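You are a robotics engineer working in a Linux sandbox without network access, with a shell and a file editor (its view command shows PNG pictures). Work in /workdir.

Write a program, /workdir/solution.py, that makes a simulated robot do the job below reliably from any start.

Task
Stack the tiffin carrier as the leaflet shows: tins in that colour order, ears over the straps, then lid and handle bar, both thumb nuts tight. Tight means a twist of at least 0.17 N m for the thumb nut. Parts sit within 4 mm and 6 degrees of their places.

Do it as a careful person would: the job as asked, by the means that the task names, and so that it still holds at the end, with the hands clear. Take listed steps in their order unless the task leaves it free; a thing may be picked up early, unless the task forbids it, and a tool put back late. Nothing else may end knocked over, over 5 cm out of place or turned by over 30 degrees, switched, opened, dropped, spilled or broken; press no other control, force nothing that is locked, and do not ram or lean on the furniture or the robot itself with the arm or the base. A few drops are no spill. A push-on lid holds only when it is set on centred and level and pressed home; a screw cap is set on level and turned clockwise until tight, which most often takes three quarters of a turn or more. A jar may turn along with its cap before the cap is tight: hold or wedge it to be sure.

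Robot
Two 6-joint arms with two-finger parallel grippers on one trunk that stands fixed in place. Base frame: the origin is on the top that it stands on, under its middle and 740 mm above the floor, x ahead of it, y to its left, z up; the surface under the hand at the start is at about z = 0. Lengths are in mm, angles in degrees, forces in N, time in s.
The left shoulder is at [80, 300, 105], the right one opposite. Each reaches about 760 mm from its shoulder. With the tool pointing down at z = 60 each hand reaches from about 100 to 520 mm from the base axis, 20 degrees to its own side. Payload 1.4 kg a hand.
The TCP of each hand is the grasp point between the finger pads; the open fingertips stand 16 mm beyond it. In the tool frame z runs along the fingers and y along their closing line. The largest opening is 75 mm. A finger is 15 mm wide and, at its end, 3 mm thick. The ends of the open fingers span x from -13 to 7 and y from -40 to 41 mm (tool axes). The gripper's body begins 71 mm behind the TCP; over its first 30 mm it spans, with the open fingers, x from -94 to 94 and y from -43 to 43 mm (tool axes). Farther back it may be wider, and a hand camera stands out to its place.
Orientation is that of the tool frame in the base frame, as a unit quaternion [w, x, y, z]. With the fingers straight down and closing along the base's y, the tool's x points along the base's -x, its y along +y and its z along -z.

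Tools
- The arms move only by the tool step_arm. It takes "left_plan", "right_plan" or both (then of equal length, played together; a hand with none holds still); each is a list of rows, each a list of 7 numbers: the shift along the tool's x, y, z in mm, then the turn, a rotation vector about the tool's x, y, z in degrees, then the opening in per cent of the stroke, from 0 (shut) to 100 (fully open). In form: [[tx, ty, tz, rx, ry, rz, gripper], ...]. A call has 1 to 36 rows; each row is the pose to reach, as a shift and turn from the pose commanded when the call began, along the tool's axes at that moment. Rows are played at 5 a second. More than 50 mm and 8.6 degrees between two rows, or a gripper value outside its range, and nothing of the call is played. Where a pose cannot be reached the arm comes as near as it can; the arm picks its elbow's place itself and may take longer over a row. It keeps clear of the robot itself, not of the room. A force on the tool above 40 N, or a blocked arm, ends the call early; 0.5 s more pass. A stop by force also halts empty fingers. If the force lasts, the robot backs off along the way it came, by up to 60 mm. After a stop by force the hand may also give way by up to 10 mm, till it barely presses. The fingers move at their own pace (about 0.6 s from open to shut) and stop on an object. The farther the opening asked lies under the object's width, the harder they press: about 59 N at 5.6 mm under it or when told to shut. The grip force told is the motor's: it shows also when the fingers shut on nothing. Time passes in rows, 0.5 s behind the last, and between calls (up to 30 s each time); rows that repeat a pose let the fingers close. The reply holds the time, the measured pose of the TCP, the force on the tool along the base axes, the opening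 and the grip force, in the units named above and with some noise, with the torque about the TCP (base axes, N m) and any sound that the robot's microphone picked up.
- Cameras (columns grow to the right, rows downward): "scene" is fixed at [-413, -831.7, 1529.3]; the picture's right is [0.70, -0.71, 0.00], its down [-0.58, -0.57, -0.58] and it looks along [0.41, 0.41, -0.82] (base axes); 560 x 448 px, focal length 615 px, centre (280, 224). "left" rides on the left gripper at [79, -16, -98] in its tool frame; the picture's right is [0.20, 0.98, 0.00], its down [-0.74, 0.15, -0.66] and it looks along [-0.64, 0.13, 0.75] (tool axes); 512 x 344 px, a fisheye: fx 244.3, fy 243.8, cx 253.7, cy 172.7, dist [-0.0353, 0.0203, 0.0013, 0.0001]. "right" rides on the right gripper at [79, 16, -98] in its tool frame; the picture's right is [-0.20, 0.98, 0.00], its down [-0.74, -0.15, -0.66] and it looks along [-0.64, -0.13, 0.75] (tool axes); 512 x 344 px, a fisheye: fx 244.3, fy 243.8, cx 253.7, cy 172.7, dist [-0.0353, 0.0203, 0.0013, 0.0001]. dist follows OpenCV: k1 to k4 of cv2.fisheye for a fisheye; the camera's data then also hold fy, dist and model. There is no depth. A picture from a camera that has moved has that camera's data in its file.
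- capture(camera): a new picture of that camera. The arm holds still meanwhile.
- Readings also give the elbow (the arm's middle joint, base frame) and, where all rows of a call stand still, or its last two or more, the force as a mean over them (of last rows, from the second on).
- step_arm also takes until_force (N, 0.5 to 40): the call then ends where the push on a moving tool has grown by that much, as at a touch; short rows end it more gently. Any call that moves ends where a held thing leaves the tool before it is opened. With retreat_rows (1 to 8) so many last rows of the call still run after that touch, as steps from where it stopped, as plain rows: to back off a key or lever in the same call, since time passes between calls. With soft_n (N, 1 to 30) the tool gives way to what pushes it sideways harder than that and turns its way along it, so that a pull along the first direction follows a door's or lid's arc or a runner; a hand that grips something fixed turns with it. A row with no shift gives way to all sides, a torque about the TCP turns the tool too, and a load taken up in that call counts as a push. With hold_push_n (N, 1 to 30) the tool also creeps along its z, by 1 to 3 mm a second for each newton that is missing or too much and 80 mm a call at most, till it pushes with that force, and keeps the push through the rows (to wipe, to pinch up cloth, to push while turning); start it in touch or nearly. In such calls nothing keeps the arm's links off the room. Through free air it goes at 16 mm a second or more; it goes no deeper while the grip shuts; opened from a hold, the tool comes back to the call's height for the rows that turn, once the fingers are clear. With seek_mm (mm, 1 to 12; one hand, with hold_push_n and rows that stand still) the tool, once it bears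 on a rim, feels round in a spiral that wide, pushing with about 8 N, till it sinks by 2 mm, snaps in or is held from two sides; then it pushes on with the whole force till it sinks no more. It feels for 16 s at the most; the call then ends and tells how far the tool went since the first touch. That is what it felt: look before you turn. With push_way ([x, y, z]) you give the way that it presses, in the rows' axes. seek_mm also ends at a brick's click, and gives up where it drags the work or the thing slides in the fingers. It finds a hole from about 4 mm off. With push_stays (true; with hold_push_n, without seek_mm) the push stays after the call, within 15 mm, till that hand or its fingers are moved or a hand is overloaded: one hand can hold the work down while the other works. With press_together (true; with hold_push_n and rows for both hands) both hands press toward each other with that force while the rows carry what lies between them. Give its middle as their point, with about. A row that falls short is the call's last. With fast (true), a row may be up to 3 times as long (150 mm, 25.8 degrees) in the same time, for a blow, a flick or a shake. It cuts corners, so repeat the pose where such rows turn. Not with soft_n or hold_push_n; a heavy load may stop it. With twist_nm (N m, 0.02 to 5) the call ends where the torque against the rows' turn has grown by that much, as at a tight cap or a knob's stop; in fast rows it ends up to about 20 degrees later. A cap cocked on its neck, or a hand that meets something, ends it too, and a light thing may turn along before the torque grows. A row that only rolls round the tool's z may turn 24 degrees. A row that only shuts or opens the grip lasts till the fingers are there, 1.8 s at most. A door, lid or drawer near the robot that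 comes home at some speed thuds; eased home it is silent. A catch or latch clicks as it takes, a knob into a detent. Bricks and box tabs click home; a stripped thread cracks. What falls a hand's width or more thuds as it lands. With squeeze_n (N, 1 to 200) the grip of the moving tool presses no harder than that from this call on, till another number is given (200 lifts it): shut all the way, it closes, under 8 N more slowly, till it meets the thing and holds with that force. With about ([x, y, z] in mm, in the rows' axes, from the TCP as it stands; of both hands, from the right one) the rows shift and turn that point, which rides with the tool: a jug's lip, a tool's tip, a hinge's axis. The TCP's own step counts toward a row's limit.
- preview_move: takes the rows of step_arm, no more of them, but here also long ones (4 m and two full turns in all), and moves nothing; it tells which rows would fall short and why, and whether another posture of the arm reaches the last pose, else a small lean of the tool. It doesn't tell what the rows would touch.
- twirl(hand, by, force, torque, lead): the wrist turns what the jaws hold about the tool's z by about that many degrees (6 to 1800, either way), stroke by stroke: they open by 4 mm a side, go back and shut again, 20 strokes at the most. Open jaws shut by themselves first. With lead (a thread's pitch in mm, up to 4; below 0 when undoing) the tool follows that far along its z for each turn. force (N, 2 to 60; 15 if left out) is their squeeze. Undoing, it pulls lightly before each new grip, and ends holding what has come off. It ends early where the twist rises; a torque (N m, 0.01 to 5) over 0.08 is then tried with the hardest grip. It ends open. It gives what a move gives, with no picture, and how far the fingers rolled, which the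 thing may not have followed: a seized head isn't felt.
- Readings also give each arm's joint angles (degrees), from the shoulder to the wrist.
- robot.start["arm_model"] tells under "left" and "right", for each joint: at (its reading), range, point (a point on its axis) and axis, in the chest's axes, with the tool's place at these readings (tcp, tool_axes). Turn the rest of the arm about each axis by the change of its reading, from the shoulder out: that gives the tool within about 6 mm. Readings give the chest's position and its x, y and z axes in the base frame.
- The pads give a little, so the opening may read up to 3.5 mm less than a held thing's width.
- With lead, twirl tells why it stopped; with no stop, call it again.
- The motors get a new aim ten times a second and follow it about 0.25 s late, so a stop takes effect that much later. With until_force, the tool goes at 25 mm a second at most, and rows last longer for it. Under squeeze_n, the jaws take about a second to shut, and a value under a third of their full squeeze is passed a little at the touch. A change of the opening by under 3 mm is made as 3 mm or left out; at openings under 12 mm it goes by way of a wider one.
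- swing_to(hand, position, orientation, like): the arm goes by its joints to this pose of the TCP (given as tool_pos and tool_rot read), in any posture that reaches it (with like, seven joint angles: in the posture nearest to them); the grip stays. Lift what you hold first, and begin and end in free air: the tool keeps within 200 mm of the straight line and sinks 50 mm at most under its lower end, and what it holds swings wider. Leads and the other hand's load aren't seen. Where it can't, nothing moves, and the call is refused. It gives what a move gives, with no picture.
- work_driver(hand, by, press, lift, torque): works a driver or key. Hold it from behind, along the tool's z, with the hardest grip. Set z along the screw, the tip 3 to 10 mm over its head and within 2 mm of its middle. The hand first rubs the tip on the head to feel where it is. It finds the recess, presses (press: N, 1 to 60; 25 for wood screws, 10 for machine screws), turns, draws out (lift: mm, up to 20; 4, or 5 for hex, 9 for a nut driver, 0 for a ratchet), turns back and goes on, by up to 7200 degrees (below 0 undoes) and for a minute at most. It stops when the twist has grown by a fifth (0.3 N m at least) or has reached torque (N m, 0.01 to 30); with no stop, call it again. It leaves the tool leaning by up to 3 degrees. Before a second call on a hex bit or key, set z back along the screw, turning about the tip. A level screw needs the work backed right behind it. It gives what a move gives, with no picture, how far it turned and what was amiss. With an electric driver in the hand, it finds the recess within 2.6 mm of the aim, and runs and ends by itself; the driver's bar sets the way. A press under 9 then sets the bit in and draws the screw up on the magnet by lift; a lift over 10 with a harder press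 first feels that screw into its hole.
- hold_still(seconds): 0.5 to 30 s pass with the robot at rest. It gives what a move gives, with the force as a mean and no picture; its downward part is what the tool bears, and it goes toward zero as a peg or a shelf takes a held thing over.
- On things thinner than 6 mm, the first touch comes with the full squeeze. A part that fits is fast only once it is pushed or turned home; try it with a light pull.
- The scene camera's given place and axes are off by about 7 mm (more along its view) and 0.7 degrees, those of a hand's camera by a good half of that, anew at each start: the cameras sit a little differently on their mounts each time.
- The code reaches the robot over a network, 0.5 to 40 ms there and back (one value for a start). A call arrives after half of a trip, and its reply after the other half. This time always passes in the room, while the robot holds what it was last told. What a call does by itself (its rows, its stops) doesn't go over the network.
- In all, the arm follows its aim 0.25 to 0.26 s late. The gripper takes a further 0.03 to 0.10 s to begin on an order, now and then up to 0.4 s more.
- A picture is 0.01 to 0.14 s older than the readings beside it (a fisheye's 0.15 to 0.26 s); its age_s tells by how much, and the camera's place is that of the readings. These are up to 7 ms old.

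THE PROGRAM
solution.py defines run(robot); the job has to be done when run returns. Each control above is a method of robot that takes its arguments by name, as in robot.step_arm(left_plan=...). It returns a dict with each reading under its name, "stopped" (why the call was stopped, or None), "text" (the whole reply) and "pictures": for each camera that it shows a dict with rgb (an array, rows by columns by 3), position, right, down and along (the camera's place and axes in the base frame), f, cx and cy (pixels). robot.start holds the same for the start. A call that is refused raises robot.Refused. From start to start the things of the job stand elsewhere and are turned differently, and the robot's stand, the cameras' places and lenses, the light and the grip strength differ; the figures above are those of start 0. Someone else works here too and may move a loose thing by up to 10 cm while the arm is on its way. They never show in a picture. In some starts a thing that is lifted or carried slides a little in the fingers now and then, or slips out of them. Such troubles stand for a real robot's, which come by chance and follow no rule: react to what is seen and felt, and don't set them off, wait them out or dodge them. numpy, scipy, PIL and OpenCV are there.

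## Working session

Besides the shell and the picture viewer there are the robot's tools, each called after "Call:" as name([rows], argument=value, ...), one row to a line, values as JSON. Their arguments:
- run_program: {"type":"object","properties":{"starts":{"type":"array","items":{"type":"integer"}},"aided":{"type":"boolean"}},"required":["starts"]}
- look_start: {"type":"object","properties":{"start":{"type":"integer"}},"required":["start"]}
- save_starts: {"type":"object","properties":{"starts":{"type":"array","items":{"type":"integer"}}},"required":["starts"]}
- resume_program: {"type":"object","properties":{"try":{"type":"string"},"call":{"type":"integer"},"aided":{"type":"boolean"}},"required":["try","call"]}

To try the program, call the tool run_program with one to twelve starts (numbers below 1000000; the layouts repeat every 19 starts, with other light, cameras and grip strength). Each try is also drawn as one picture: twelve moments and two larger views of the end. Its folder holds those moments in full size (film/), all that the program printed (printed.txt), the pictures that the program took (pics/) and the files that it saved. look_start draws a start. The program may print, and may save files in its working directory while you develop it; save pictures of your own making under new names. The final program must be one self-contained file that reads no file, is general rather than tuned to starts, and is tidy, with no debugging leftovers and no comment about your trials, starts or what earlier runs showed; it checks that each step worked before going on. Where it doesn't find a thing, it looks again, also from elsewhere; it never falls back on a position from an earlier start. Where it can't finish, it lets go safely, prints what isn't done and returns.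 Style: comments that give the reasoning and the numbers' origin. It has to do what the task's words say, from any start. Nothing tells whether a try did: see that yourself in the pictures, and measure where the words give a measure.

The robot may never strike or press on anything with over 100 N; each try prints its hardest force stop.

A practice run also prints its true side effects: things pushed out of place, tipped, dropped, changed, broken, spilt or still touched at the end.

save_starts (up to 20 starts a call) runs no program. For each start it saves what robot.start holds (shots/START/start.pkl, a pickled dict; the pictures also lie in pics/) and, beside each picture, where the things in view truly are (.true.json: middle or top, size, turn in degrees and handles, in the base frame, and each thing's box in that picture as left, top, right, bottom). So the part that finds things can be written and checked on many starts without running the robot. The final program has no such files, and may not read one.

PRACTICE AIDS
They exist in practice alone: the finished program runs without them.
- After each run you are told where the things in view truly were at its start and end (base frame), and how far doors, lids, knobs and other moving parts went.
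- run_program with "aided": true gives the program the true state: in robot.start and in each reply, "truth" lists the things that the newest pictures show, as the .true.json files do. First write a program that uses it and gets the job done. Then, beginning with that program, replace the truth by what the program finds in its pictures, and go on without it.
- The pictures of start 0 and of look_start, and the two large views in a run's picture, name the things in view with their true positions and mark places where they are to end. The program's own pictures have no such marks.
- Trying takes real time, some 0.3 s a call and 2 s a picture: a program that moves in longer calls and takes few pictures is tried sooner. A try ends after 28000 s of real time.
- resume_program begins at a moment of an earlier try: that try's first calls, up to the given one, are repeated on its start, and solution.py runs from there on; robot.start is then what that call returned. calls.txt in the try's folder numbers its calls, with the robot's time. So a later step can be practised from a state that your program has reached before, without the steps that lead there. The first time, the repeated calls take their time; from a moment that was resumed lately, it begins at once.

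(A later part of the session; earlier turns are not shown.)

```bash
cd /workdir && ls -la . src dev runs && cat src/a_core.py
```

```text
.:
total 48
drwxr-xr-x  8 agent agent  4096 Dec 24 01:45 .
drwxr-xr-x 22 root  root   4096 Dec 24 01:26 ..
drwxr-xr-x  2 agent agent  4096 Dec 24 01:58 dev
drwxr-xr-x  2 agent agent  4096 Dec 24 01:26 pics
drwxr-xr-x 16 agent agent  4096 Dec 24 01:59 runs
drwxr-xr-x 22 agent agent  4096 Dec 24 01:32 shots
-rw-r--r--  1 agent agent 10137 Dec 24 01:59 solution.py
drwxr-xr-x  2 agent agent  4096 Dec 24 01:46 src
drwxr-xr-x  3 agent agent  4096 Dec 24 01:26 start0

dev:
total 13600
drwxr-xr-x 2 agent agent    4096 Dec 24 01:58 .
drwxr-xr-x 8 agent agent    4096 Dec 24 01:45 ..
-rw-r--r-- 1 agent agent    1145 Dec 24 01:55 S.json
-rw-r--r-- 1 agent agent 2358794 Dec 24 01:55 a.png
-rw-r--r-- 1 agent agent 2963049 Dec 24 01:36 b.png
-rw-r--r-- 1 agent agent   28245 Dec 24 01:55 camT.pkl
-rw-r--r-- 1 agent agent   98301 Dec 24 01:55 camdata.pkl
-rw-r--r-- 1 agent agent   55146 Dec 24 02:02 camdata2.pkl
-rw-r--r-- 1 agent agent    3455 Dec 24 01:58 camfit.py
-rw-r--r-- 1 agent agent    1542 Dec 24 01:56 errfit.py
-rw-r--r-- 1 agent agent    1529 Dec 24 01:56 errfit2.py
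-rw-r--r-- 1 agent agent    1631 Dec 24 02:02 errfit3.py
-rw-r--r-- 1 agent agent     820 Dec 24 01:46 lib.py
-rw-r--r-- 1 agent agent     962 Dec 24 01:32 ov.py
-rw-r--r-- 1 agent agent 2539988 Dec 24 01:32 ov0.png
-rw-r--r-- 1 agent agent 2514483 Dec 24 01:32 ov12.png
-rw-r--r-- 1 agent agent  786324 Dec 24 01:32 ov18.png
-rw-r--r-- 1 agent agent     938 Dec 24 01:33 ov2.py
-rw-r--r-- 1 agent agent 2481916 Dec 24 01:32 ov6.png
-rw-r--r-- 1 agent agent     768 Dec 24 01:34 reach.py
-rw-r--r-- 1 agent agent    5658 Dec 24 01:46 shapecal.py
-rw-r--r-- 1 agent agent    3510 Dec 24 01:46 shapes_fit.py
-rw-r--r-- 1 agent agent     955 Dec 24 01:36 sheet.py
-rw-r--r-- 1 agent agent     210 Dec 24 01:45 t.py
-rw-r--r-- 1 agent agent    3426 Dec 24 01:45 vis0.py
-rw-r--r-- 1 agent agent    1654 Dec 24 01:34 x1.py
-rw-r--r-- 1 agent agent    1270 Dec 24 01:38 x2.py
-rw-r--r-- 1 agent agent    2907 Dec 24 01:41 x3.py
-rw-r--r-- 1 agent agent    2092 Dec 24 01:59 x4.py
-rw-r--r-- 1 agent agent    2102 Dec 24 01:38 x_common.py

runs:
total 64
drwxr-xr-x 16 agent agent 4096 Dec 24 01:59 .
drwxr-xr-x  8 agent agent 4096 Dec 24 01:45 ..
drwxr-xr-x  3 agent agent 4096 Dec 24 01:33 002_start1
drwxr-xr-x  4 agent agent 4096 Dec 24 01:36 003_start0
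drwxr-xr-x  4 agent agent 4096 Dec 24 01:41 004_start1
drwxr-xr-x  4 agent agent 4096 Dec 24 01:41 004_start2
drwxr-xr-x  4 agent agent 4096 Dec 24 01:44 005_start16
drwxr-xr-x  4 agent agent 4096 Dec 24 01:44 005_start2
drwxr-xr-x  4 agent agent 4096 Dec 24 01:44 005_start3
drwxr-xr-x  4 agent agent 4096 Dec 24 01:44 005_start8
drwxr-xr-x  4 agent agent 4096 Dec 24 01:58 006_start10
drwxr-xr-x  4 agent agent 4096 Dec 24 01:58 006_start3
drwxr-xr-x  4 agent agent 4096 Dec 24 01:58 006_start8
drwxr-xr-x  4 agent agent 4096 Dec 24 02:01 007_start16
drwxr-xr-x  4 agent agent 4096 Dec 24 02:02 007_start3
drwxr-xr-x  4 agent agent 4096 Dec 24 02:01 007_start8

src:
total 28
drwxr-xr-x 2 agent agent 4096 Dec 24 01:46 .
drwxr-xr-x 8 agent agent 4096 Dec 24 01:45 ..
-rw-r--r-- 1 agent agent 5943 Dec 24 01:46 a_core.py
-rw-r--r-- 1 agent agent 3467 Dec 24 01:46 b_shapes.py
-rw-r--r-- 1 agent agent 6496 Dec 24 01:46 c_view.py
import numpy as np
import cv2
from scipy.spatial.transform import Rotation
from scipy.optimize import least_squares
from scipy import ndimage
from scipy.spatial import ConvexHull

UP = np.array([0.0, 0.0, 1.0])
FINGERS_DOWN = np.diag([-1.0, 1.0, -1.0])


def unit(v):
    v = np.asarray(v, float)
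    return v / np.maximum(np.linalg.norm(v, axis=-1, keepdims=True), 1e-12)


def rot(vec_deg):
    """Rotation matrix of a rotation vector in degrees."""
    return cv2.Rodrigues(np.radians(np.asarray(vec_deg, float)))[0]


def rotvec(R):
    return np.degrees(Rotation.from_matrix(R).as_rotvec())


def pose(R=None, p=(0, 0, 0)):
    R, p = np.eye(3) if R is None else np.asarray(R), np.asarray(p, float)
    T = np.zeros(np.broadcast_shapes(R.shape[:-2], p.shape[:-1]) + (4, 4))
    T[..., :3, :3], T[..., :3, 3], T[..., 3, 3] = R, p, 1
    return T


def inv(T):
    return pose(T[:3, :3].T, -T[:3, :3].T @ T[:3, 3])


def apply(T, pts):
    pts = np.asarray(pts, float)
    if T.ndim == 2:
        return pts @ T[:3, :3].T + T[:3, 3]
    return pts @ np.swapaxes(T[..., :3, :3], -1, -2) + T[..., None, :3, 3]


def wrap(a, period=360.0):
    return (a + period / 2) % period - period / 2


def heading(v):
    return float(np.degrees(np.arctan2(v[1], v[0])))


def flat(angle):
    a = np.radians(angle)
    return np.array([np.cos(a), np.sin(a), 0.0])


def tool_axes(yaw, lean=0.0, side=0.0):
    """Fingers down, the camera looking along `yaw`; `lean` swings the fingertips that way."""
    return spin(2, yaw) @ spin(0, side) @ spin(1, -np.asarray(lean, float)) @ FINGERS_DOWN


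def read_pose(reply, hand):
    w, x, y, z = reply[hand + "_tool_rot"]
    return pose(Rotation.from_quat([x, y, z, w]).as_matrix(), reply[hand + "_tool_pos"])


def spin(axis, deg):
    """Rotation matrices about one of the axes (0, 1, 2) for an array of angles."""
    a = np.radians(np.asarray(deg, float))
    R = np.zeros(a.shape + (3, 3))
    i, j = (axis + 1) % 3, (axis + 2) % 3
    R[..., axis, axis] = 1
    R[..., i, i] = R[..., j, j] = np.cos(a)
    R[..., j, i] = np.sin(a)
    R[..., i, j] = -np.sin(a)
    return R


class Chain:
    """An arm's kinematics in closed form: a turn at the base, three pitches, a wrist's yaw and roll.

    Angles count from the posture HOME, in which every joint's axis lies along a base axis,
    and in the sense of that base axis, so they mean the same for both arms.
    """
    MOVING = [0, 1, 3, 4, 5, 6]
    HOME = np.array([0.0, 0.0, 90.0, 90.0, 90.0, 0.0])
    AXES = [2, 1, 1, 1, 0, 2]

    def __init__(self, start, hand):
        model = start["arm_model"][hand]
        chest = pose(np.array(start["chest axes"]).T, start["chest position"])
        T, points, signs = chest, [], []
        for j, home, k in zip(self.MOVING, self.HOME, self.AXES):
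            axis, point = unit(model["axis"][j]), np.array(model["point"][j])
            points.append(apply(T, point))
            signs.append(np.sign((T[:3, :3] @ axis)[k]))
            R = rot(axis * (home - model["at"][j]))
            T = T @ pose(R, point - R @ point)
        self.sign = np.array(signs)
        self.range = np.sort((np.array(model["range"])[self.MOVING] - self.HOME[:, None]) * self.sign[:, None])
        self.base = points[0] * [1, 1, 0]
        # The last two axes meet in one point, which lies in the arm's upright plane.
        wrist = np.array([points[5][0], 0.0, points[4][2]])
        plane = np.array([self.base, *points[1:4], wrist, wrist])
        plane[:, 1] = self.base[1]
        self.links = np.diff(np.vstack([plane, apply(T, model["tcp"])]), axis=0)

    def angles(self, readings):
        return (np.array(readings)[self.MOVING] - self.HOME) * self.sign

    def frames(self, q):
        """Tool pose, the joints' places and the joints' axes; q may hold many postures."""
        q = np.asarray(q, float)
        R, p, points, axes = np.eye(3), np.broadcast_to(self.base, q.shape[:-1] + (3,)), [], []
        for j, k in enumerate(self.AXES):
            R = R @ spin(k, q[..., j])
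            points.append(p)
            axes.append(R[..., k])
            p = p + R @ self.links[j]
        return pose(R @ FINGERS_DOWN, p), np.stack(points, -2), np.stack(axes, -2)

    def forward(self, q):
        return self.frames(q)[0]

    def jacobian(self, q):
        """Tool shift (mm) and turn (degrees) for each joint's degree."""
        T, points, axes = self.frames(q)
        return np.vstack([np.radians(np.cross(axes, T[:3, 3] - points)).T, axes.T])

    def solve(self, T):
        """Joint angles, elbow up, for one or many tool poses; NaN where the arm is too short."""
        R = T[..., :3, :3] @ FINGERS_DOWN
        wrist = T[..., :3, 3] - R @ self.links[5] - self.base
        turn = np.degrees(np.arctan2(wrist[..., 1], wrist[..., 0]))
        M = spin(2, -turn) @ R
        pitch = np.degrees(np.arctan2(M[..., 0, 2], M[..., 2, 2]))
        yaw = np.degrees(np.arcsin(np.clip(-M[..., 1, 2], -1, 1)))
        roll = np.degrees(np.arctan2(M[..., 1, 0], M[..., 1, 1]))
        last = spin(1, pitch) @ self.links[3]
        x = np.hypot(wrist[..., 0], wrist[..., 1]) - last[..., 0] - self.links[0][0]
        z = wrist[..., 2] - last[..., 2] - self.links[0][2]
        upper, fore = np.linalg.norm(self.links[1:3], axis=1)
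        rest = np.arctan2(self.links[1:3, 0], self.links[1:3, 2])
        with np.errstate(invalid="ignore"):
            bend = np.arccos((x * x + z * z - upper ** 2 - fore ** 2) / (2 * upper * fore))
        shoulder = np.arctan2(x, z) - np.arctan2(fore * np.sin(bend), upper + fore * np.cos(bend))
        shoulder, elbow = np.degrees(shoulder - rest[0]), np.degrees(bend - rest[1] + rest[0])
        return np.stack([turn, shoulder, elbow, pitch - shoulder - elbow, yaw, roll], -1)

    def margin(self, q):
        """Degrees left to the nearest joint limit."""
        return np.nan_to_num(np.minimum(q - self.range[:, 0], self.range[:, 1] - q).min(-1), nan=-99.0)
```

```bash
cd /workdir && cat src/b_shapes.py src/c_view.py dev/lib.py dev/x_common.py
```

```text
# ---------------------------------------------------------------- shapes

# What sets the inner side of an edge apart from its outer side.
ANY, DARK, LIGHT, STEEL, GREEN, BRASS = range(6)


class Solid:
    """A box, or with round_ a cylinder along its z: it hides what is behind it and is kept clear of."""

    def __init__(self, centre, half, round_=False, axes=None):
        self.T, self.half, self.round = pose(axes, centre), np.array(half, float), round_

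    def moved(self, T):
        T = T @ self.T
        return Solid(T[:3, 3], self.half, self.round, T[:3, :3])

    def local(self, points):
        return (points - self.T[:3, 3]) @ self.T[:3, :3]

    def distance(self, points):
        p = np.abs(self.local(points))
        if self.round:
            p = np.stack([np.hypot(p[..., 0], p[..., 1]), p[..., 2]], -1) - self.half[1:]
        else:
            p = p - self.half
        return np.sqrt((np.maximum(p, 0) ** 2).sum(-1)) + np.minimum(p.max(-1), 0)

    def hides(self, eye, points, grow):
        """Whether the lines of sight from eye to points pass through the solid, grown by so much."""
        o, half = self.local(eye), self.half + grow
        d = self.local(points) - o + 1e-9
        near, far = (-np.sign(d) * half - o) / d, (np.sign(d) * half - o) / d
        if self.round:
            a, b = (d[..., :2] ** 2).sum(-1), d[..., :2] @ o[:2]
            gap = b * b - a * (o[:2] @ o[:2] - half[0] ** 2)
            root = np.sign(gap) * np.sqrt(np.abs(gap))
            near[..., :2], far[..., :2] = ((-b - root) / a)[..., None], ((-b + root) / a)[..., None]
        return np.maximum(near.max(-1), 0) < np.minimum(far.min(-1), 1)


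def block(x0, x1, half_y, z0, z1):
    return Solid([(x0 + x1) / 2, 0, (z0 + z1) / 2], [abs(x1 - x0) / 2, half_y, (z1 - z0) / 2])


def drum(radius, z0, z1, x=0.0, y=0.0):
    return Solid([x, y, (z0 + z1) / 2], [radius, radius, (z1 - z0) / 2], True)


def edges(points, along, outward, kind):
    """Samples of an edge as rows: place (3), direction (3), the way off the part (3), kind."""
    rows = np.empty((len(points), 10))
    rows[:, :3], rows[:, 3:6], rows[:, 6:9], rows[:, 9] = points, along, outward, kind
    return rows


def line(a, b, outward, kind, count):
    a, b = np.array(a, float), np.array(b, float)
    share = (np.arange(count) + 1.0) / (count + 1)
    return edges(a + share[:, None] * (b - a), unit(b - a), outward, kind)


def ring(radius, z, kind, count, x=0.0, way=1):
    a = (np.arange(count) + 0.5) * 2 * np.pi / count
    out = np.c_[np.cos(a), np.sin(a), 0 * a]
    return edges(out * radius + [x, 0, z], np.cross(UP, out), out * way, kind)


def oblong(x0, x1, half_y, z, kind, counts, way=1):
    """The four sides of a level rectangle; counts are for the sides at x0, at x1 and along x."""
    out = np.sign(x1 - x0) * way
    return np.vstack([line([x0, -half_y, z], [x0, half_y, z], [-out, 0, 0], kind, counts[0]),
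                      line([x1, -half_y, z], [x1, half_y, z], [out, 0, 0], kind, counts[1])]
                     + [line([x0, s * half_y, z], [x1, s * half_y, z], [0, s * way, 0], kind, counts[2])
                        for s in (-1, 1)])


def flanks(core, radius, eye):
    """Both outlines, as seen from eye, of a round rod or wire whose middle runs along core."""
    out = unit(np.cross(core[:, 3:6], core[:, :3] - eye))
    return np.vstack([edges(core[:, :3] + s * radius * out, core[:, 3:6], s * out, core[:, 9]) for s in (-1, 1)])


# ---------------------------------------------------------------- pictures

def traits(rgb):
    """Per colour, how much it is what each kind of edge has on its inner side (ANY has no such trait)."""
    r, g, b = rgb[..., 0], rgb[..., 1], rgb[..., 2]
    top, low = np.maximum(np.maximum(r, g), b), np.minimum(np.minimum(r, g), b)
    # The constants in the divisors keep the grain of dark pixels from passing for colour.
    light = 0.5 * np.log(np.maximum(r + g + b, 0) + 30)
    gold = np.minimum(r, g)
    return np.stack([0 * r, -light, light, (low - top) / (top + 20),
                     (g - np.maximum(r, b)) / (g + 20), (gold - b) / (gold + 20)], -1)


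def contrast(inner, outer, kind):
    """How well the colours on an edge's two sides suit its kind: about 0.1 or more at a clear edge."""
    kind = np.broadcast_to(kind, inner.shape[:-1])
    signed = np.take_along_axis(traits(inner) - traits(outer), kind[..., None], -1)[..., 0]
    plain = np.abs(inner - outer).sum(-1) / ((inner + outer).sum(-1) + 60)
    return np.where(kind == ANY, plain, signed)


def finger_hulls(opening):
    """Convex pieces of the gripper in the tool frame, as its own and the other hand's camera show it."""
    hulls = [[[x, y, z] for x in (-94, 7) for y in (-48, 48) for z in (-62, -110)]]
    for side in (-1, 1):
        for part in (FINGER[:2], FINGER[1:]):
            hulls.append([[x, side * (opening / 2 + y), z] for z, back, thick in part
                          for x in (back, FINGER_FRONT) for y in (0, thick)])
    return [np.array(h, float) for h in hulls]


class View:
    """One picture of a hand camera. T is the camera's pose in the base frame, as best known."""

    def __init__(self, picture, gain=1.0):
        self.rgb = cv2.GaussianBlur(picture["rgb"].astype(np.float32) * np.float32(gain), (0, 0), 0.6)
        self.focal = np.array([picture["f"], picture["fy"]])
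        self.centre = np.array([picture["cx"], picture["cy"]])
        self.bend = np.r_[np.asarray(picture["dist"])[::-1], 1.0]
        axes = np.array([picture["right"], picture["down"], picture["along"]]).T
        self.T = pose(Rotation.from_matrix(axes).as_matrix(), picture["position"])
        rows, columns = np.indices(self.rgb.shape[:2])
        # The lens's image circle ends about 262 px from the centre.
        self.free = (np.hypot(columns - self.centre[0], rows - self.centre[1]) < 256).astype(np.uint8)
        self.free[:3] = self.free[-3:] = self.free[:, :3] = self.free[:, -3:] = 0

    def mask_gripper(self, mount, opening):
        for hull in finger_hulls(opening):
            corners = apply(inv(mount), hull)
            for face in ConvexHull(corners).simplices:
                rim = np.concatenate([np.linspace(corners[face[i - 1]], corners[face[i]], 6) for i in range(3)])
                outline = np.round(self.pixels(rim)).astype(np.int32)
                cv2.fillPoly(self.free, [outline], 0)
                cv2.polylines(self.free, [outline], True, 0, 4)

    def pixels(self, points):
        """Where points given in the camera's own frame show."""
        off = np.maximum(np.hypot(points[..., 0], points[..., 1]), 1e-9)
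        angle = np.arctan2(off, points[..., 2])
        scale = angle * np.polyval(self.bend, np.minimum(angle, 1.6) ** 2) / off
        return points[..., :2] * scale[..., None] * self.focal + self.centre

    def project(self, points):
        return self.pixels((np.asarray(points, float) - self.T[:3, 3]) @ self.T[:3, :3])

    def on_level(self, uv, z):
        """The point at height z that a pixel shows; NaN above the horizon."""
        m = (np.asarray(uv, float) - self.centre) / self.focal
        angle = bent = np.maximum(np.linalg.norm(m, axis=-1, keepdims=True), 1e-9)
        for _ in range(5):
            angle = bent / np.polyval(self.bend, angle ** 2)
        ray = np.concatenate([m * np.sin(angle) / bent, np.cos(angle)], -1) @ self.T[:3, :3].T
        reach = (z - self.T[2, 3]) / ray[..., 2:]
        return self.T[:3, 3] + ray * np.where(reach > 0, reach, np.nan)

    def shows(self, uv):
        at = np.clip(np.round(np.nan_to_num(uv)), 0, np.array(self.free.shape[::-1]) - 1).astype(int)
        return self.free[at[..., 1], at[..., 0]] > 0

    def colours(self, uv, how=cv2.INTER_LINEAR):
        spots = np.asarray(uv, np.float32).reshape(-1, 2)
        grid = np.pad(spots, ((0, 1024 - len(spots) % 1024), (0, 0))).reshape(-1, 1024, 2)
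        found = cv2.remap(self.rgb, grid, None, how, borderMode=cv2.BORDER_REPLICATE)
        return found.reshape(-1, 3)[:len(spots)].reshape(np.shape(uv)[:-1] + (3,))

    def lay(self, rows, T):
        """Pixels and outward picture normals of edge samples of a part at T (one pose or many)."""
        M = inv(self.T) @ T
        uv, ahead, off = (self.pixels(apply(M, rows[:, :3] + 0.1 * step))
                          for step in (0, rows[:, 3:6], rows[:, 6:9]))
        normal = unit(ahead - uv)[..., ::-1] * [1, -1]
        return uv, normal * np.where(((off - uv) * normal).sum(-1, keepdims=True) < 0, -1, 1)

    def rate(self, rows, uv, normal, width):
        """Per edge sample, from 0 to 1, whether the picture has such an edge within width pixels."""
        fit = contrast(self.colours(uv - width * normal), self.colours(uv + width * normal), rows[:, 9].astype(int))
        return np.clip(fit / 0.2, -0.3, 1) * self.shows(uv)

    def trace(self, rows, uv, normal, reach):
        """For each edge sample the offset (px, outward) of the likeliest edge near it, and its strength."""
        steps = np.arange(-reach - 2, reach + 2.1, 0.5)
        spots = uv[:, None] + steps[:, None] * normal[:, None]
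        beside = (normal[:, ::-1] * [1, -1])[:, None]
        profile = sum(self.colours(spots + k * beside, cv2.INTER_CUBIC) for k in (-1, 0, 1)) / 3
        slope = np.linalg.norm(profile[:, 4:-2] - profile[:, 2:-4], axis=-1)
        suits = np.clip(contrast(profile[:, :-6], profile[:, 6:], rows[:, 9:].astype(int)) / 0.06, 0, 1)
        strength = (slope / (slope + 12) * suits)[:, 1:-1]
        before, here, after = slope[:, :-2], slope[:, 1:-1], slope[:, 2:]
        offset = steps[4:-4] + 0.25 * (after - before) / np.maximum(2 * here - before - after, 1e-6)
        strength = strength * ((here >= before) & (here > after)) * self.shows(spots[:, 4:-4])
        best = np.argmax(strength * np.exp(-(steps[4:-4] / reach) ** 2), axis=1)[:, None]
        return np.take_along_axis(offset, best, 1)[:, 0], np.take_along_axis(strength, best, 1)[:, 0]
import pickle,json,sys,glob,time
for f in ['a_core','b_shapes']: exec(open(f'/workdir/src/{f}.py').read())
FINGER=[(16,-5,2.5),(-10,-30,6.5),(-42,-94,19),(-50,-94,22),(-65,-94,22)]; FINGER_FRONT=7
exec(open('/workdir/src/c_view.py').read())
np.set_printoptions(precision=2,suppress=True,linewidth=200,floatmode='fixed',sign=' ')
def canvas(v,s=2): return cv2.resize(np.clip(v.rgb[...,::-1],0,255).astype(np.uint8),None,fx=s,fy=s,interpolation=cv2.INTER_CUBIC)
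def dots(im,uv,col,s=2,r=0):
    for u in np.reshape(uv,(-1,2)):
        if np.isfinite(u).all() and abs(u).max()<5000: cv2.circle(im,tuple(map(int,np.round((u+.5)*s-.5))),r,col,-1)
def tile(ims,cols):
    ims=list(ims)
    while len(ims)%cols: ims.append(np.zeros_like(ims[0]))
    return np.vstack([np.hstack(ims[i:i+cols]) for i in range(0,len(ims),cols)])

import pickle, time
LOG = []
class Dev:
    def __init__(self, robot):
        self.robot = robot
        self.last = robot.start
        self.ch = {h: Chain(robot.start, h) for h in ("left", "right")}
        self.cmd = {h: read_pose(robot.start, h) for h in ("left", "right")}
        LOG.append(("start", {}, dict(robot.start), dict(self.cmd)))
    def call(self, name, **kw):
        t = time.time()
        r = getattr(self.robot, name)(**kw)
        LOG.append((name, kw, dict(r), dict(self.cmd)))
        if "left_tool_pos" in r: self.last = r
        self.dt = time.time() - t
        return r
    def q(self, h):
        return self.ch[h].solve(read_pose(self.last, h))
    def play(self, h, Ts, grip, **kw):
        rows = []
        for T in Ts:
            D = inv(self.cmd[h]) @ T
            rows.append([*map(float, D[:3, 3]), *map(float, rotvec(D[:3, :3])), grip])
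        self.cmd[h] = Ts[-1]
        return self.call("step_arm", **{h + "_plan": rows}, **kw)
    def go(self, h, T, grip=100, step=40, **kw):
        c = self.ch[h]
        q0 = c.solve(self.cmd[h]); q1 = c.solve(T)
        if c.margin(q1) < 0:
            print("unreachable", q1); return
        for n in range(1, 37):
            Ts = [c.forward(q0 + (q1 - q0) * i / n) for i in range(n + 1)]
            if all(np.linalg.norm((inv(a) @ b)[:3, 3]) < step and np.linalg.norm(rotvec((inv(a) @ b)[:3, :3])) < 8 for a, b in zip(Ts, Ts[1:])): break
        r = self.play(h, Ts[1:], grip, **kw)
        for k in r:
            if "reach" in k: print(k, r[k])
        if r["stopped"] or 0: print(h, n, "t=%.1f dt=%.1f" % (r["clock"], self.dt), r["stopped"], "dq", np.round(self.q(h) - q1, 2), "dp", np.round(read_pose(r, h)[:3, 3] - T[:3, 3], 1), "F", r[h + "_contact_force"], r[h + "_torque"], list(r["pictures"]))
        return r
    def swing(self, h, T):
        x, y, z, w = Rotation.from_matrix(T[:3, :3]).as_quat()
        self.cmd[h] = T
        return self.call("swing_to", hand=h, position=list(map(float,T[:3, 3])), orientation=[w, x, y, z])
    def save(self):
        pickle.dump(LOG, open("log.pkl", "wb"))
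```

```bash
cd /workdir && cat dev/shapes_fit.py dev/S.json; cat dev/camfit.py; ls dev/errfit*; cat dev/sheet.py
```

```text
S=dict(rimR=58.5,rimZ=43.5,rimr=1.3,earX=75,earY=12,earZ=38,earZ0=28,slot0=64.5,slot1=71.5,slotY=8.5,wallR=59,
 discR=61,discZ=4,tabX=76.5,tabY=10,strap0=66,strap1=70,strapY=7.5,strapZ=155,studX=68,studR=2.5,studZ=173,
 lidR=60,lidZ=6,lidr=1.0,knobR=9.5,knobZ=27,
 barX=80,barY=9,barZ=4,holeX=68,holeR=3,gripZ=37,gripR=7,gripX=18,postX=25,postR=2.5,
 nutR=12.5,nutZ=14,nutZ0=5,boreR=2.5)
def tin_edges(eye):
    E=[flanks(ring(S['rimR'],S['rimZ'],DARK,60),S['rimr'],eye)]
    for s in (-1,1):
        E+=[oblong(s*60,s*S['earX'],S['earY'],S['earZ'],STEEL,(0,5,3)),oblong(s*S['slot0'],s*S['slot1'],S['slotY'],S['earZ'],LIGHT,(3,3,1),-1),
            line([s*S['earX'],-12,S['earZ0']],[s*S['earX'],12,S['earZ0']],[0,0,-1],ANY,3)]
    E+=[flanks(line([0,0,8],[0,0,38],UP,ANY,4),S['wallR'],eye)*1]
    e=E[-1]; d=np.hypot(*eye[:2]); k=min(S['wallR']/d,1); u=eye*[1,1,0]/d
    e[:,:3]=e[:,:3]*[np.sqrt(1-k*k),np.sqrt(1-k*k),1]+u*k*S['wallR']
    return np.vstack(E)
def tin_solids(): return [drum(S['wallR'],0,S['rimZ']-1.5)]+[block(s*58,s*S['earX'],S['earY'],S['earZ0'],S['earZ']) for s in (-1,1)]
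def frame_edges(eye):
    E=[ring(S['discR'],S['discZ'],STEEL,60)]
    for s in (-1,1):
        E+=[oblong(s*62,s*S['tabX'],S['tabY'],S['discZ'],STEEL,(0,3,2))]
        E+=[line([s*x,y,8],[s*x,y,150],[s*(x-68),y,0],ANY,14) for x in (S['strap0'],S['strap1']) for y in (-S['strapY'],S['strapY'])]
        E+=[flanks(line([s*S['studX'],0,158],[s*S['studX'],0,172],UP,ANY,4),S['studR'],eye)]
        E+=[oblong(s*S['strap0'],s*S['strap1'],S['strapY'],S['strapZ'],ANY,(3,3,1))]
        u=unit((np.array([s*68,0,0])-eye)*[1,1,0])
        E+=[edges([np.array([s*S['studX'],0,S['studZ']])+u*S['studR']*0.7],np.cross(u,UP),UP+u,ANY)]
    return np.vstack(E)
def frame_solids(): return [drum(S['discR'],0,S['discZ'])]+[block(s*S['strap0'],s*S['strap1'],S['strapY'],0,S['strapZ']) for s in (-1,1)]+[drum(S['studR'],150,S['studZ'],s*S['studX']) for s in (-1,1)]
def lid_edges(eye):
    r=ring(S['lidR']-S['lidr'],S['lidZ'],GREEN,60); f=flanks(r,S['lidr'],eye)
    return np.vstack([f[60:] if f[0,6:9]@r[0,6:9]<0 else f[:60],ring(S['knobR']-.5,S['knobZ'],LIGHT,12),flanks(line([0,0,16],[0,0,26],UP,BRASS,2),S['knobR'],eye)])
def lid_solids(): return [drum(S['knobR']-1,10,S['knobZ']),drum(30,6,11)]
def bar_edges(eye):
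    E=[oblong(-S['barX'],S['barX'],S['barY'],S['barZ'],STEEL,(4,4,20))]
    for s in (-1,1):
        E+=[ring(S['holeR'],S['barZ'],DARK,8,s*S['holeX']),flanks(line([s*S['postX'],0,6],[s*S['postX'],0,28],UP,ANY,3),S['postR'],eye)]
        u=unit((eye-[0,0,37])*[0,1,1])
        if s*eye[0]<18: E+=[edges([np.array([s*S['gripX'],0,S['gripZ']])+u*S['gripR']],np.cross(u,[1,0,0]),[s,0,0],DARK)]
        else: E+=[edges([np.array([s*S['gripX'],0,S['gripZ']])+u*S['gripR']],np.cross(u,[1,0,0]),[s,0,0],ANY)]
    E+=[flanks(line([-16,0,S['gripZ']],[16,0,S['gripZ']],UP,DARK,6),S['gripR'],eye)]
    return np.vstack(E)
def bar_solids(): return [block(-80,80,9,0,S['barZ']),Solid([0,0,S['gripZ']],[S['gripR'],S['gripR'],S['gripX']],True,rot([0,90,0]))]+[drum(S['postR'],0,36,s*S['postX']) for s in (-1,1)]
def nut_edges(eye):
    return np.vstack([ring(S['nutR'],S['nutZ'],ANY,24),ring(S['nutR'],S['nutZ0'],BRASS,24),ring(S['boreR'],S['nutZ'],DARK,8)])
def nut_solids(): return [drum(S['nutR'],S['nutZ0'],S['nutZ'])]
MODELS={'tiffin tin':(tin_edges,tin_solids),'tiffin carrier frame':(frame_edges,frame_solids),'tiffin lid':(lid_edges,lid_solids),'handle bar':(bar_edges,bar_solids),'thumb nut':(nut_edges,nut_solids)}
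{"rimR": 58.51039226146561, "rimZ": 42.93081754627801, "rimr": 1.3220654765394018, "earX": 74.94395718287447, "earY": 11.023291979533132, "earZ": 36.203657758451506, "earZ0": 26.676247965934206, "slot0": 65.08524686335039, "slot1": 71.83554264155055, "slotY": 7.816083303430661, "wallR": 58.86555550386418, "discR": 62.736984830176205, "discZ": 6.297523644348981, "tabX": 76.44803676627721, "tabY": 9.20997366298997, "strap0": 66.16351714104711, "strap1": 70.88761996637834, "strapY": 6.818012207775092, "strapZ": 155.90919190645656, "studX": 68.5097152278829, "studR": 2.345181581950613, "studZ": 172.0403036414077, "lidR": 59.9957543071332, "lidZ": 7.319792636882437, "lidr": 0.025183249389391395, "knobR": 9.47663477998041, "knobZ": 26.456115299351485, "barX": 79.82935259855789, "barY": 8.853765487595975, "barZ": 5.276618491101609, "holeX": 68.45087137899384, "holeR": 2.91228666247395, "gripZ": 35.603459237503806, "gripR": 7.309984556010793, "gripX": 17.724816681985953, "postX": 24.016105699659686, "postR": 2.793925658809391, "nutR": 12.188724287469693, "nutZ": 13.447955253773367, "nutZ0": 3.62695619656122, "boreR": 2.375231221703811}exec(open('dev/lib.py').read()); exec(open('dev/shapes_fit.py').read())
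import os
if os.path.exists('dev/S.json'): S.update(json.load(open('dev/S.json')))
V=[];OBJ={}
for run in sys.argv[2:]:
    L=pickle.load(open(f'runs/{run}/log.pkl','rb')); last=L[0][2]; prev={}
    for n,kw,r,c in L:
        if n=='capture':
            h=kw['camera']
            if h=='scene': continue
            v=View(r['pictures'][h]); v.T0=v.T.copy(); v.tool=read_pose(last,h); v.run=run; v.hand=h
            v.chain=Chain(L[0][2],h); v.q=v.chain.solve(v.tool); v.qc=v.chain.solve(c[h])
            v.mask_gripper(inv(v.tool)@v.T,last[h+'_gripper_width']); v.free=cv2.erode(v.free,np.ones((9,9),np.uint8))
            v.obj=[]
            for t in r['truth']:
                if t['name'] in MODELS and not t['tilt']:
                    k=(run,t['name'],*t['centre'])
                    if k not in OBJ: OBJ[k]=dict(name=t['name'],x0=np.array([*t['centre'][:2],t['yaw']]),z=t['foot_top_z'][0],i=len(OBJ)); OBJ[k]['x']=OBJ[k]['x0'].copy()
                    v.obj.append(OBJ[k])
            if sum(o['name'].startswith('tiffin') for o in v.obj)>=1 or (run[2]=='3' and len(v.obj)>=3): V.append(v)
        else: last=r
def OT(o): return pose(rot([0,0,o['x'][2]]),[*o['x'][:2],o['z']])
def rowsof(v):
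    out=[]
    for o in v.obj:
        T=OT(o); eye=apply(inv(T),v.T[:3,3]); E=MODELS[o['name']][0](eye); P=apply(T,E[:,:3])
        ok=np.ones(len(E),bool)
        for o2 in v.obj:
            for s in MODELS[o2['name']][1](): ok&=~s.moved(OT(o2)).hides(v.T[:3,3],P,-0.3 if o2 is o else 2)
        out.append((o,T,eye,E,ok))
    return out
def world(v):
    W=[]
    for o,T,eye,E,ok in rowsof(v):
        E=E[ok].copy(); E[:,:3]=apply(T,E[:,:3]); E[:,3:6]=E[:,3:6]@T[:3,:3].T; E[:,6:9]=E[:,6:9]@T[:3,:3].T; W.append(E)
    return np.vstack(W)
def grad(v,P,n):
    return np.stack([((v.project(P+d*.05)-v.project(P-d*.05))*n).sum(-1)*10 for d in np.eye(3)],-1)
def nudge(T,d): return pose(rot(d[3:])@T[:3,:3],T[:3,3]+d[:3])
def fitcam(v,reaches):
    for reach in reaches:
        E=world(v); uv,n=v.lay(E,np.eye(4)); off,st=v.trace(E,uv,n,reach)
        g=grad(v,E[:,:3],n); J=-np.c_[g,np.radians(np.cross(E[:,:3]-v.T[:3,3],g))]
        st=st*np.where(E[:,9]==ANY,0.3,1)
        d=np.zeros(6)
        for sc in np.linspace(reach/2,max(reach/6,.4),6):
            w=st/(1+((off-J@d)/sc)**2)**2
            d=np.linalg.solve(J.T@(J*w[:,None])+np.diag([.02]*3+[.2]*3)*reach,J.T@(w*off))
        v.T=nudge(v.T,d)
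    k=v.shows(uv)&(E[:,9]!=ANY)
    return ((abs(off-J@d)<0.8)&(st>.2))[k].sum()/max(k.sum(),1),k.sum()

prev=None
for v in V:
    if prev is not None and prev.run==v.run and prev.hand==v.hand: v.T=v.T0@inv(prev.T0)@prev.T
    s=fitcam(v,[10,8,6,4,3,2,2]); v.sc=s
    if s[0]<.55:
        best=(*s,v.T); v.T=v.T0
        E=world(v); E=E[E[:,9]!=ANY][::3]
        G=np.array([[0,0,0,*(v.T[:3,:3]@[a,b,c])] for a in np.arange(-7,7.1,.5) for b in np.arange(-7,7.1,.5) for c in (-3,0,3)])
        Ts=np.array([nudge(v.T,g) for g in G]); M=v.T@np.linalg.inv(Ts)
        sc=v.rate(E,*v.lay(E,M),2).mean(-1)
        for i in np.argsort(-sc)[:3]:
            v.T=Ts[i]; s=fitcam(v,[12,10,8,6,4,3,2,2])
            if s[0]>best[0]: best=(*s,v.T)
        v.T=best[2]; v.sc=best[:2]
    if v.sc[0]>.55: prev=v
print(np.array([v.sc[0] for v in V]))
pickle.dump([dict(run=v.run,hand=v.hand,T=v.T,T0=v.T0,tool=v.tool,q=v.q,qc=v.qc,sc=v.sc) for v in V],open(sys.argv[1],'wb'))
dev/errfit.py
dev/errfit2.py
dev/errfit3.py
import sys,glob,cv2,numpy as np
def sheet(files,out,cols=3,scale=1,flip=True):
    ims=[]
    for f in files:
        im=cv2.imread(f) if isinstance(f,str) else f
        if isinstance(f,str):
            if 'scene' in f: im=cv2.resize(im,(430,344)); im=np.pad(im,((0,0),(41,41),(0,0)))
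            elif flip: im=im[::-1,::-1].copy()
            im=cv2.resize(im,None,fx=scale,fy=scale,interpolation=cv2.INTER_CUBIC if scale>1 else cv2.INTER_AREA)
            cv2.putText(im,f.split('/')[-1][:-4],(3,15),0,0.5,(0,255,255),1)
        ims.append(im)
    while len(ims)%cols: ims.append(np.zeros_like(ims[0]))
    cv2.imwrite(out,np.vstack([np.hstack(ims[i:i+cols]) for i in range(0,len(ims),cols)]))
if __name__=='__main__':
    fs=sorted(glob.glob(sys.argv[1]+'/pics/*.png'))
    a,b=int(sys.argv[2]),int(sys.argv[3])
    print(len(fs))
    sheet(fs[a:b],sys.argv[4],int(sys.argv[5]) if len(sys.argv)>5 else 3,float(sys.argv[6]) if len(sys.argv)>6 else 1)
```

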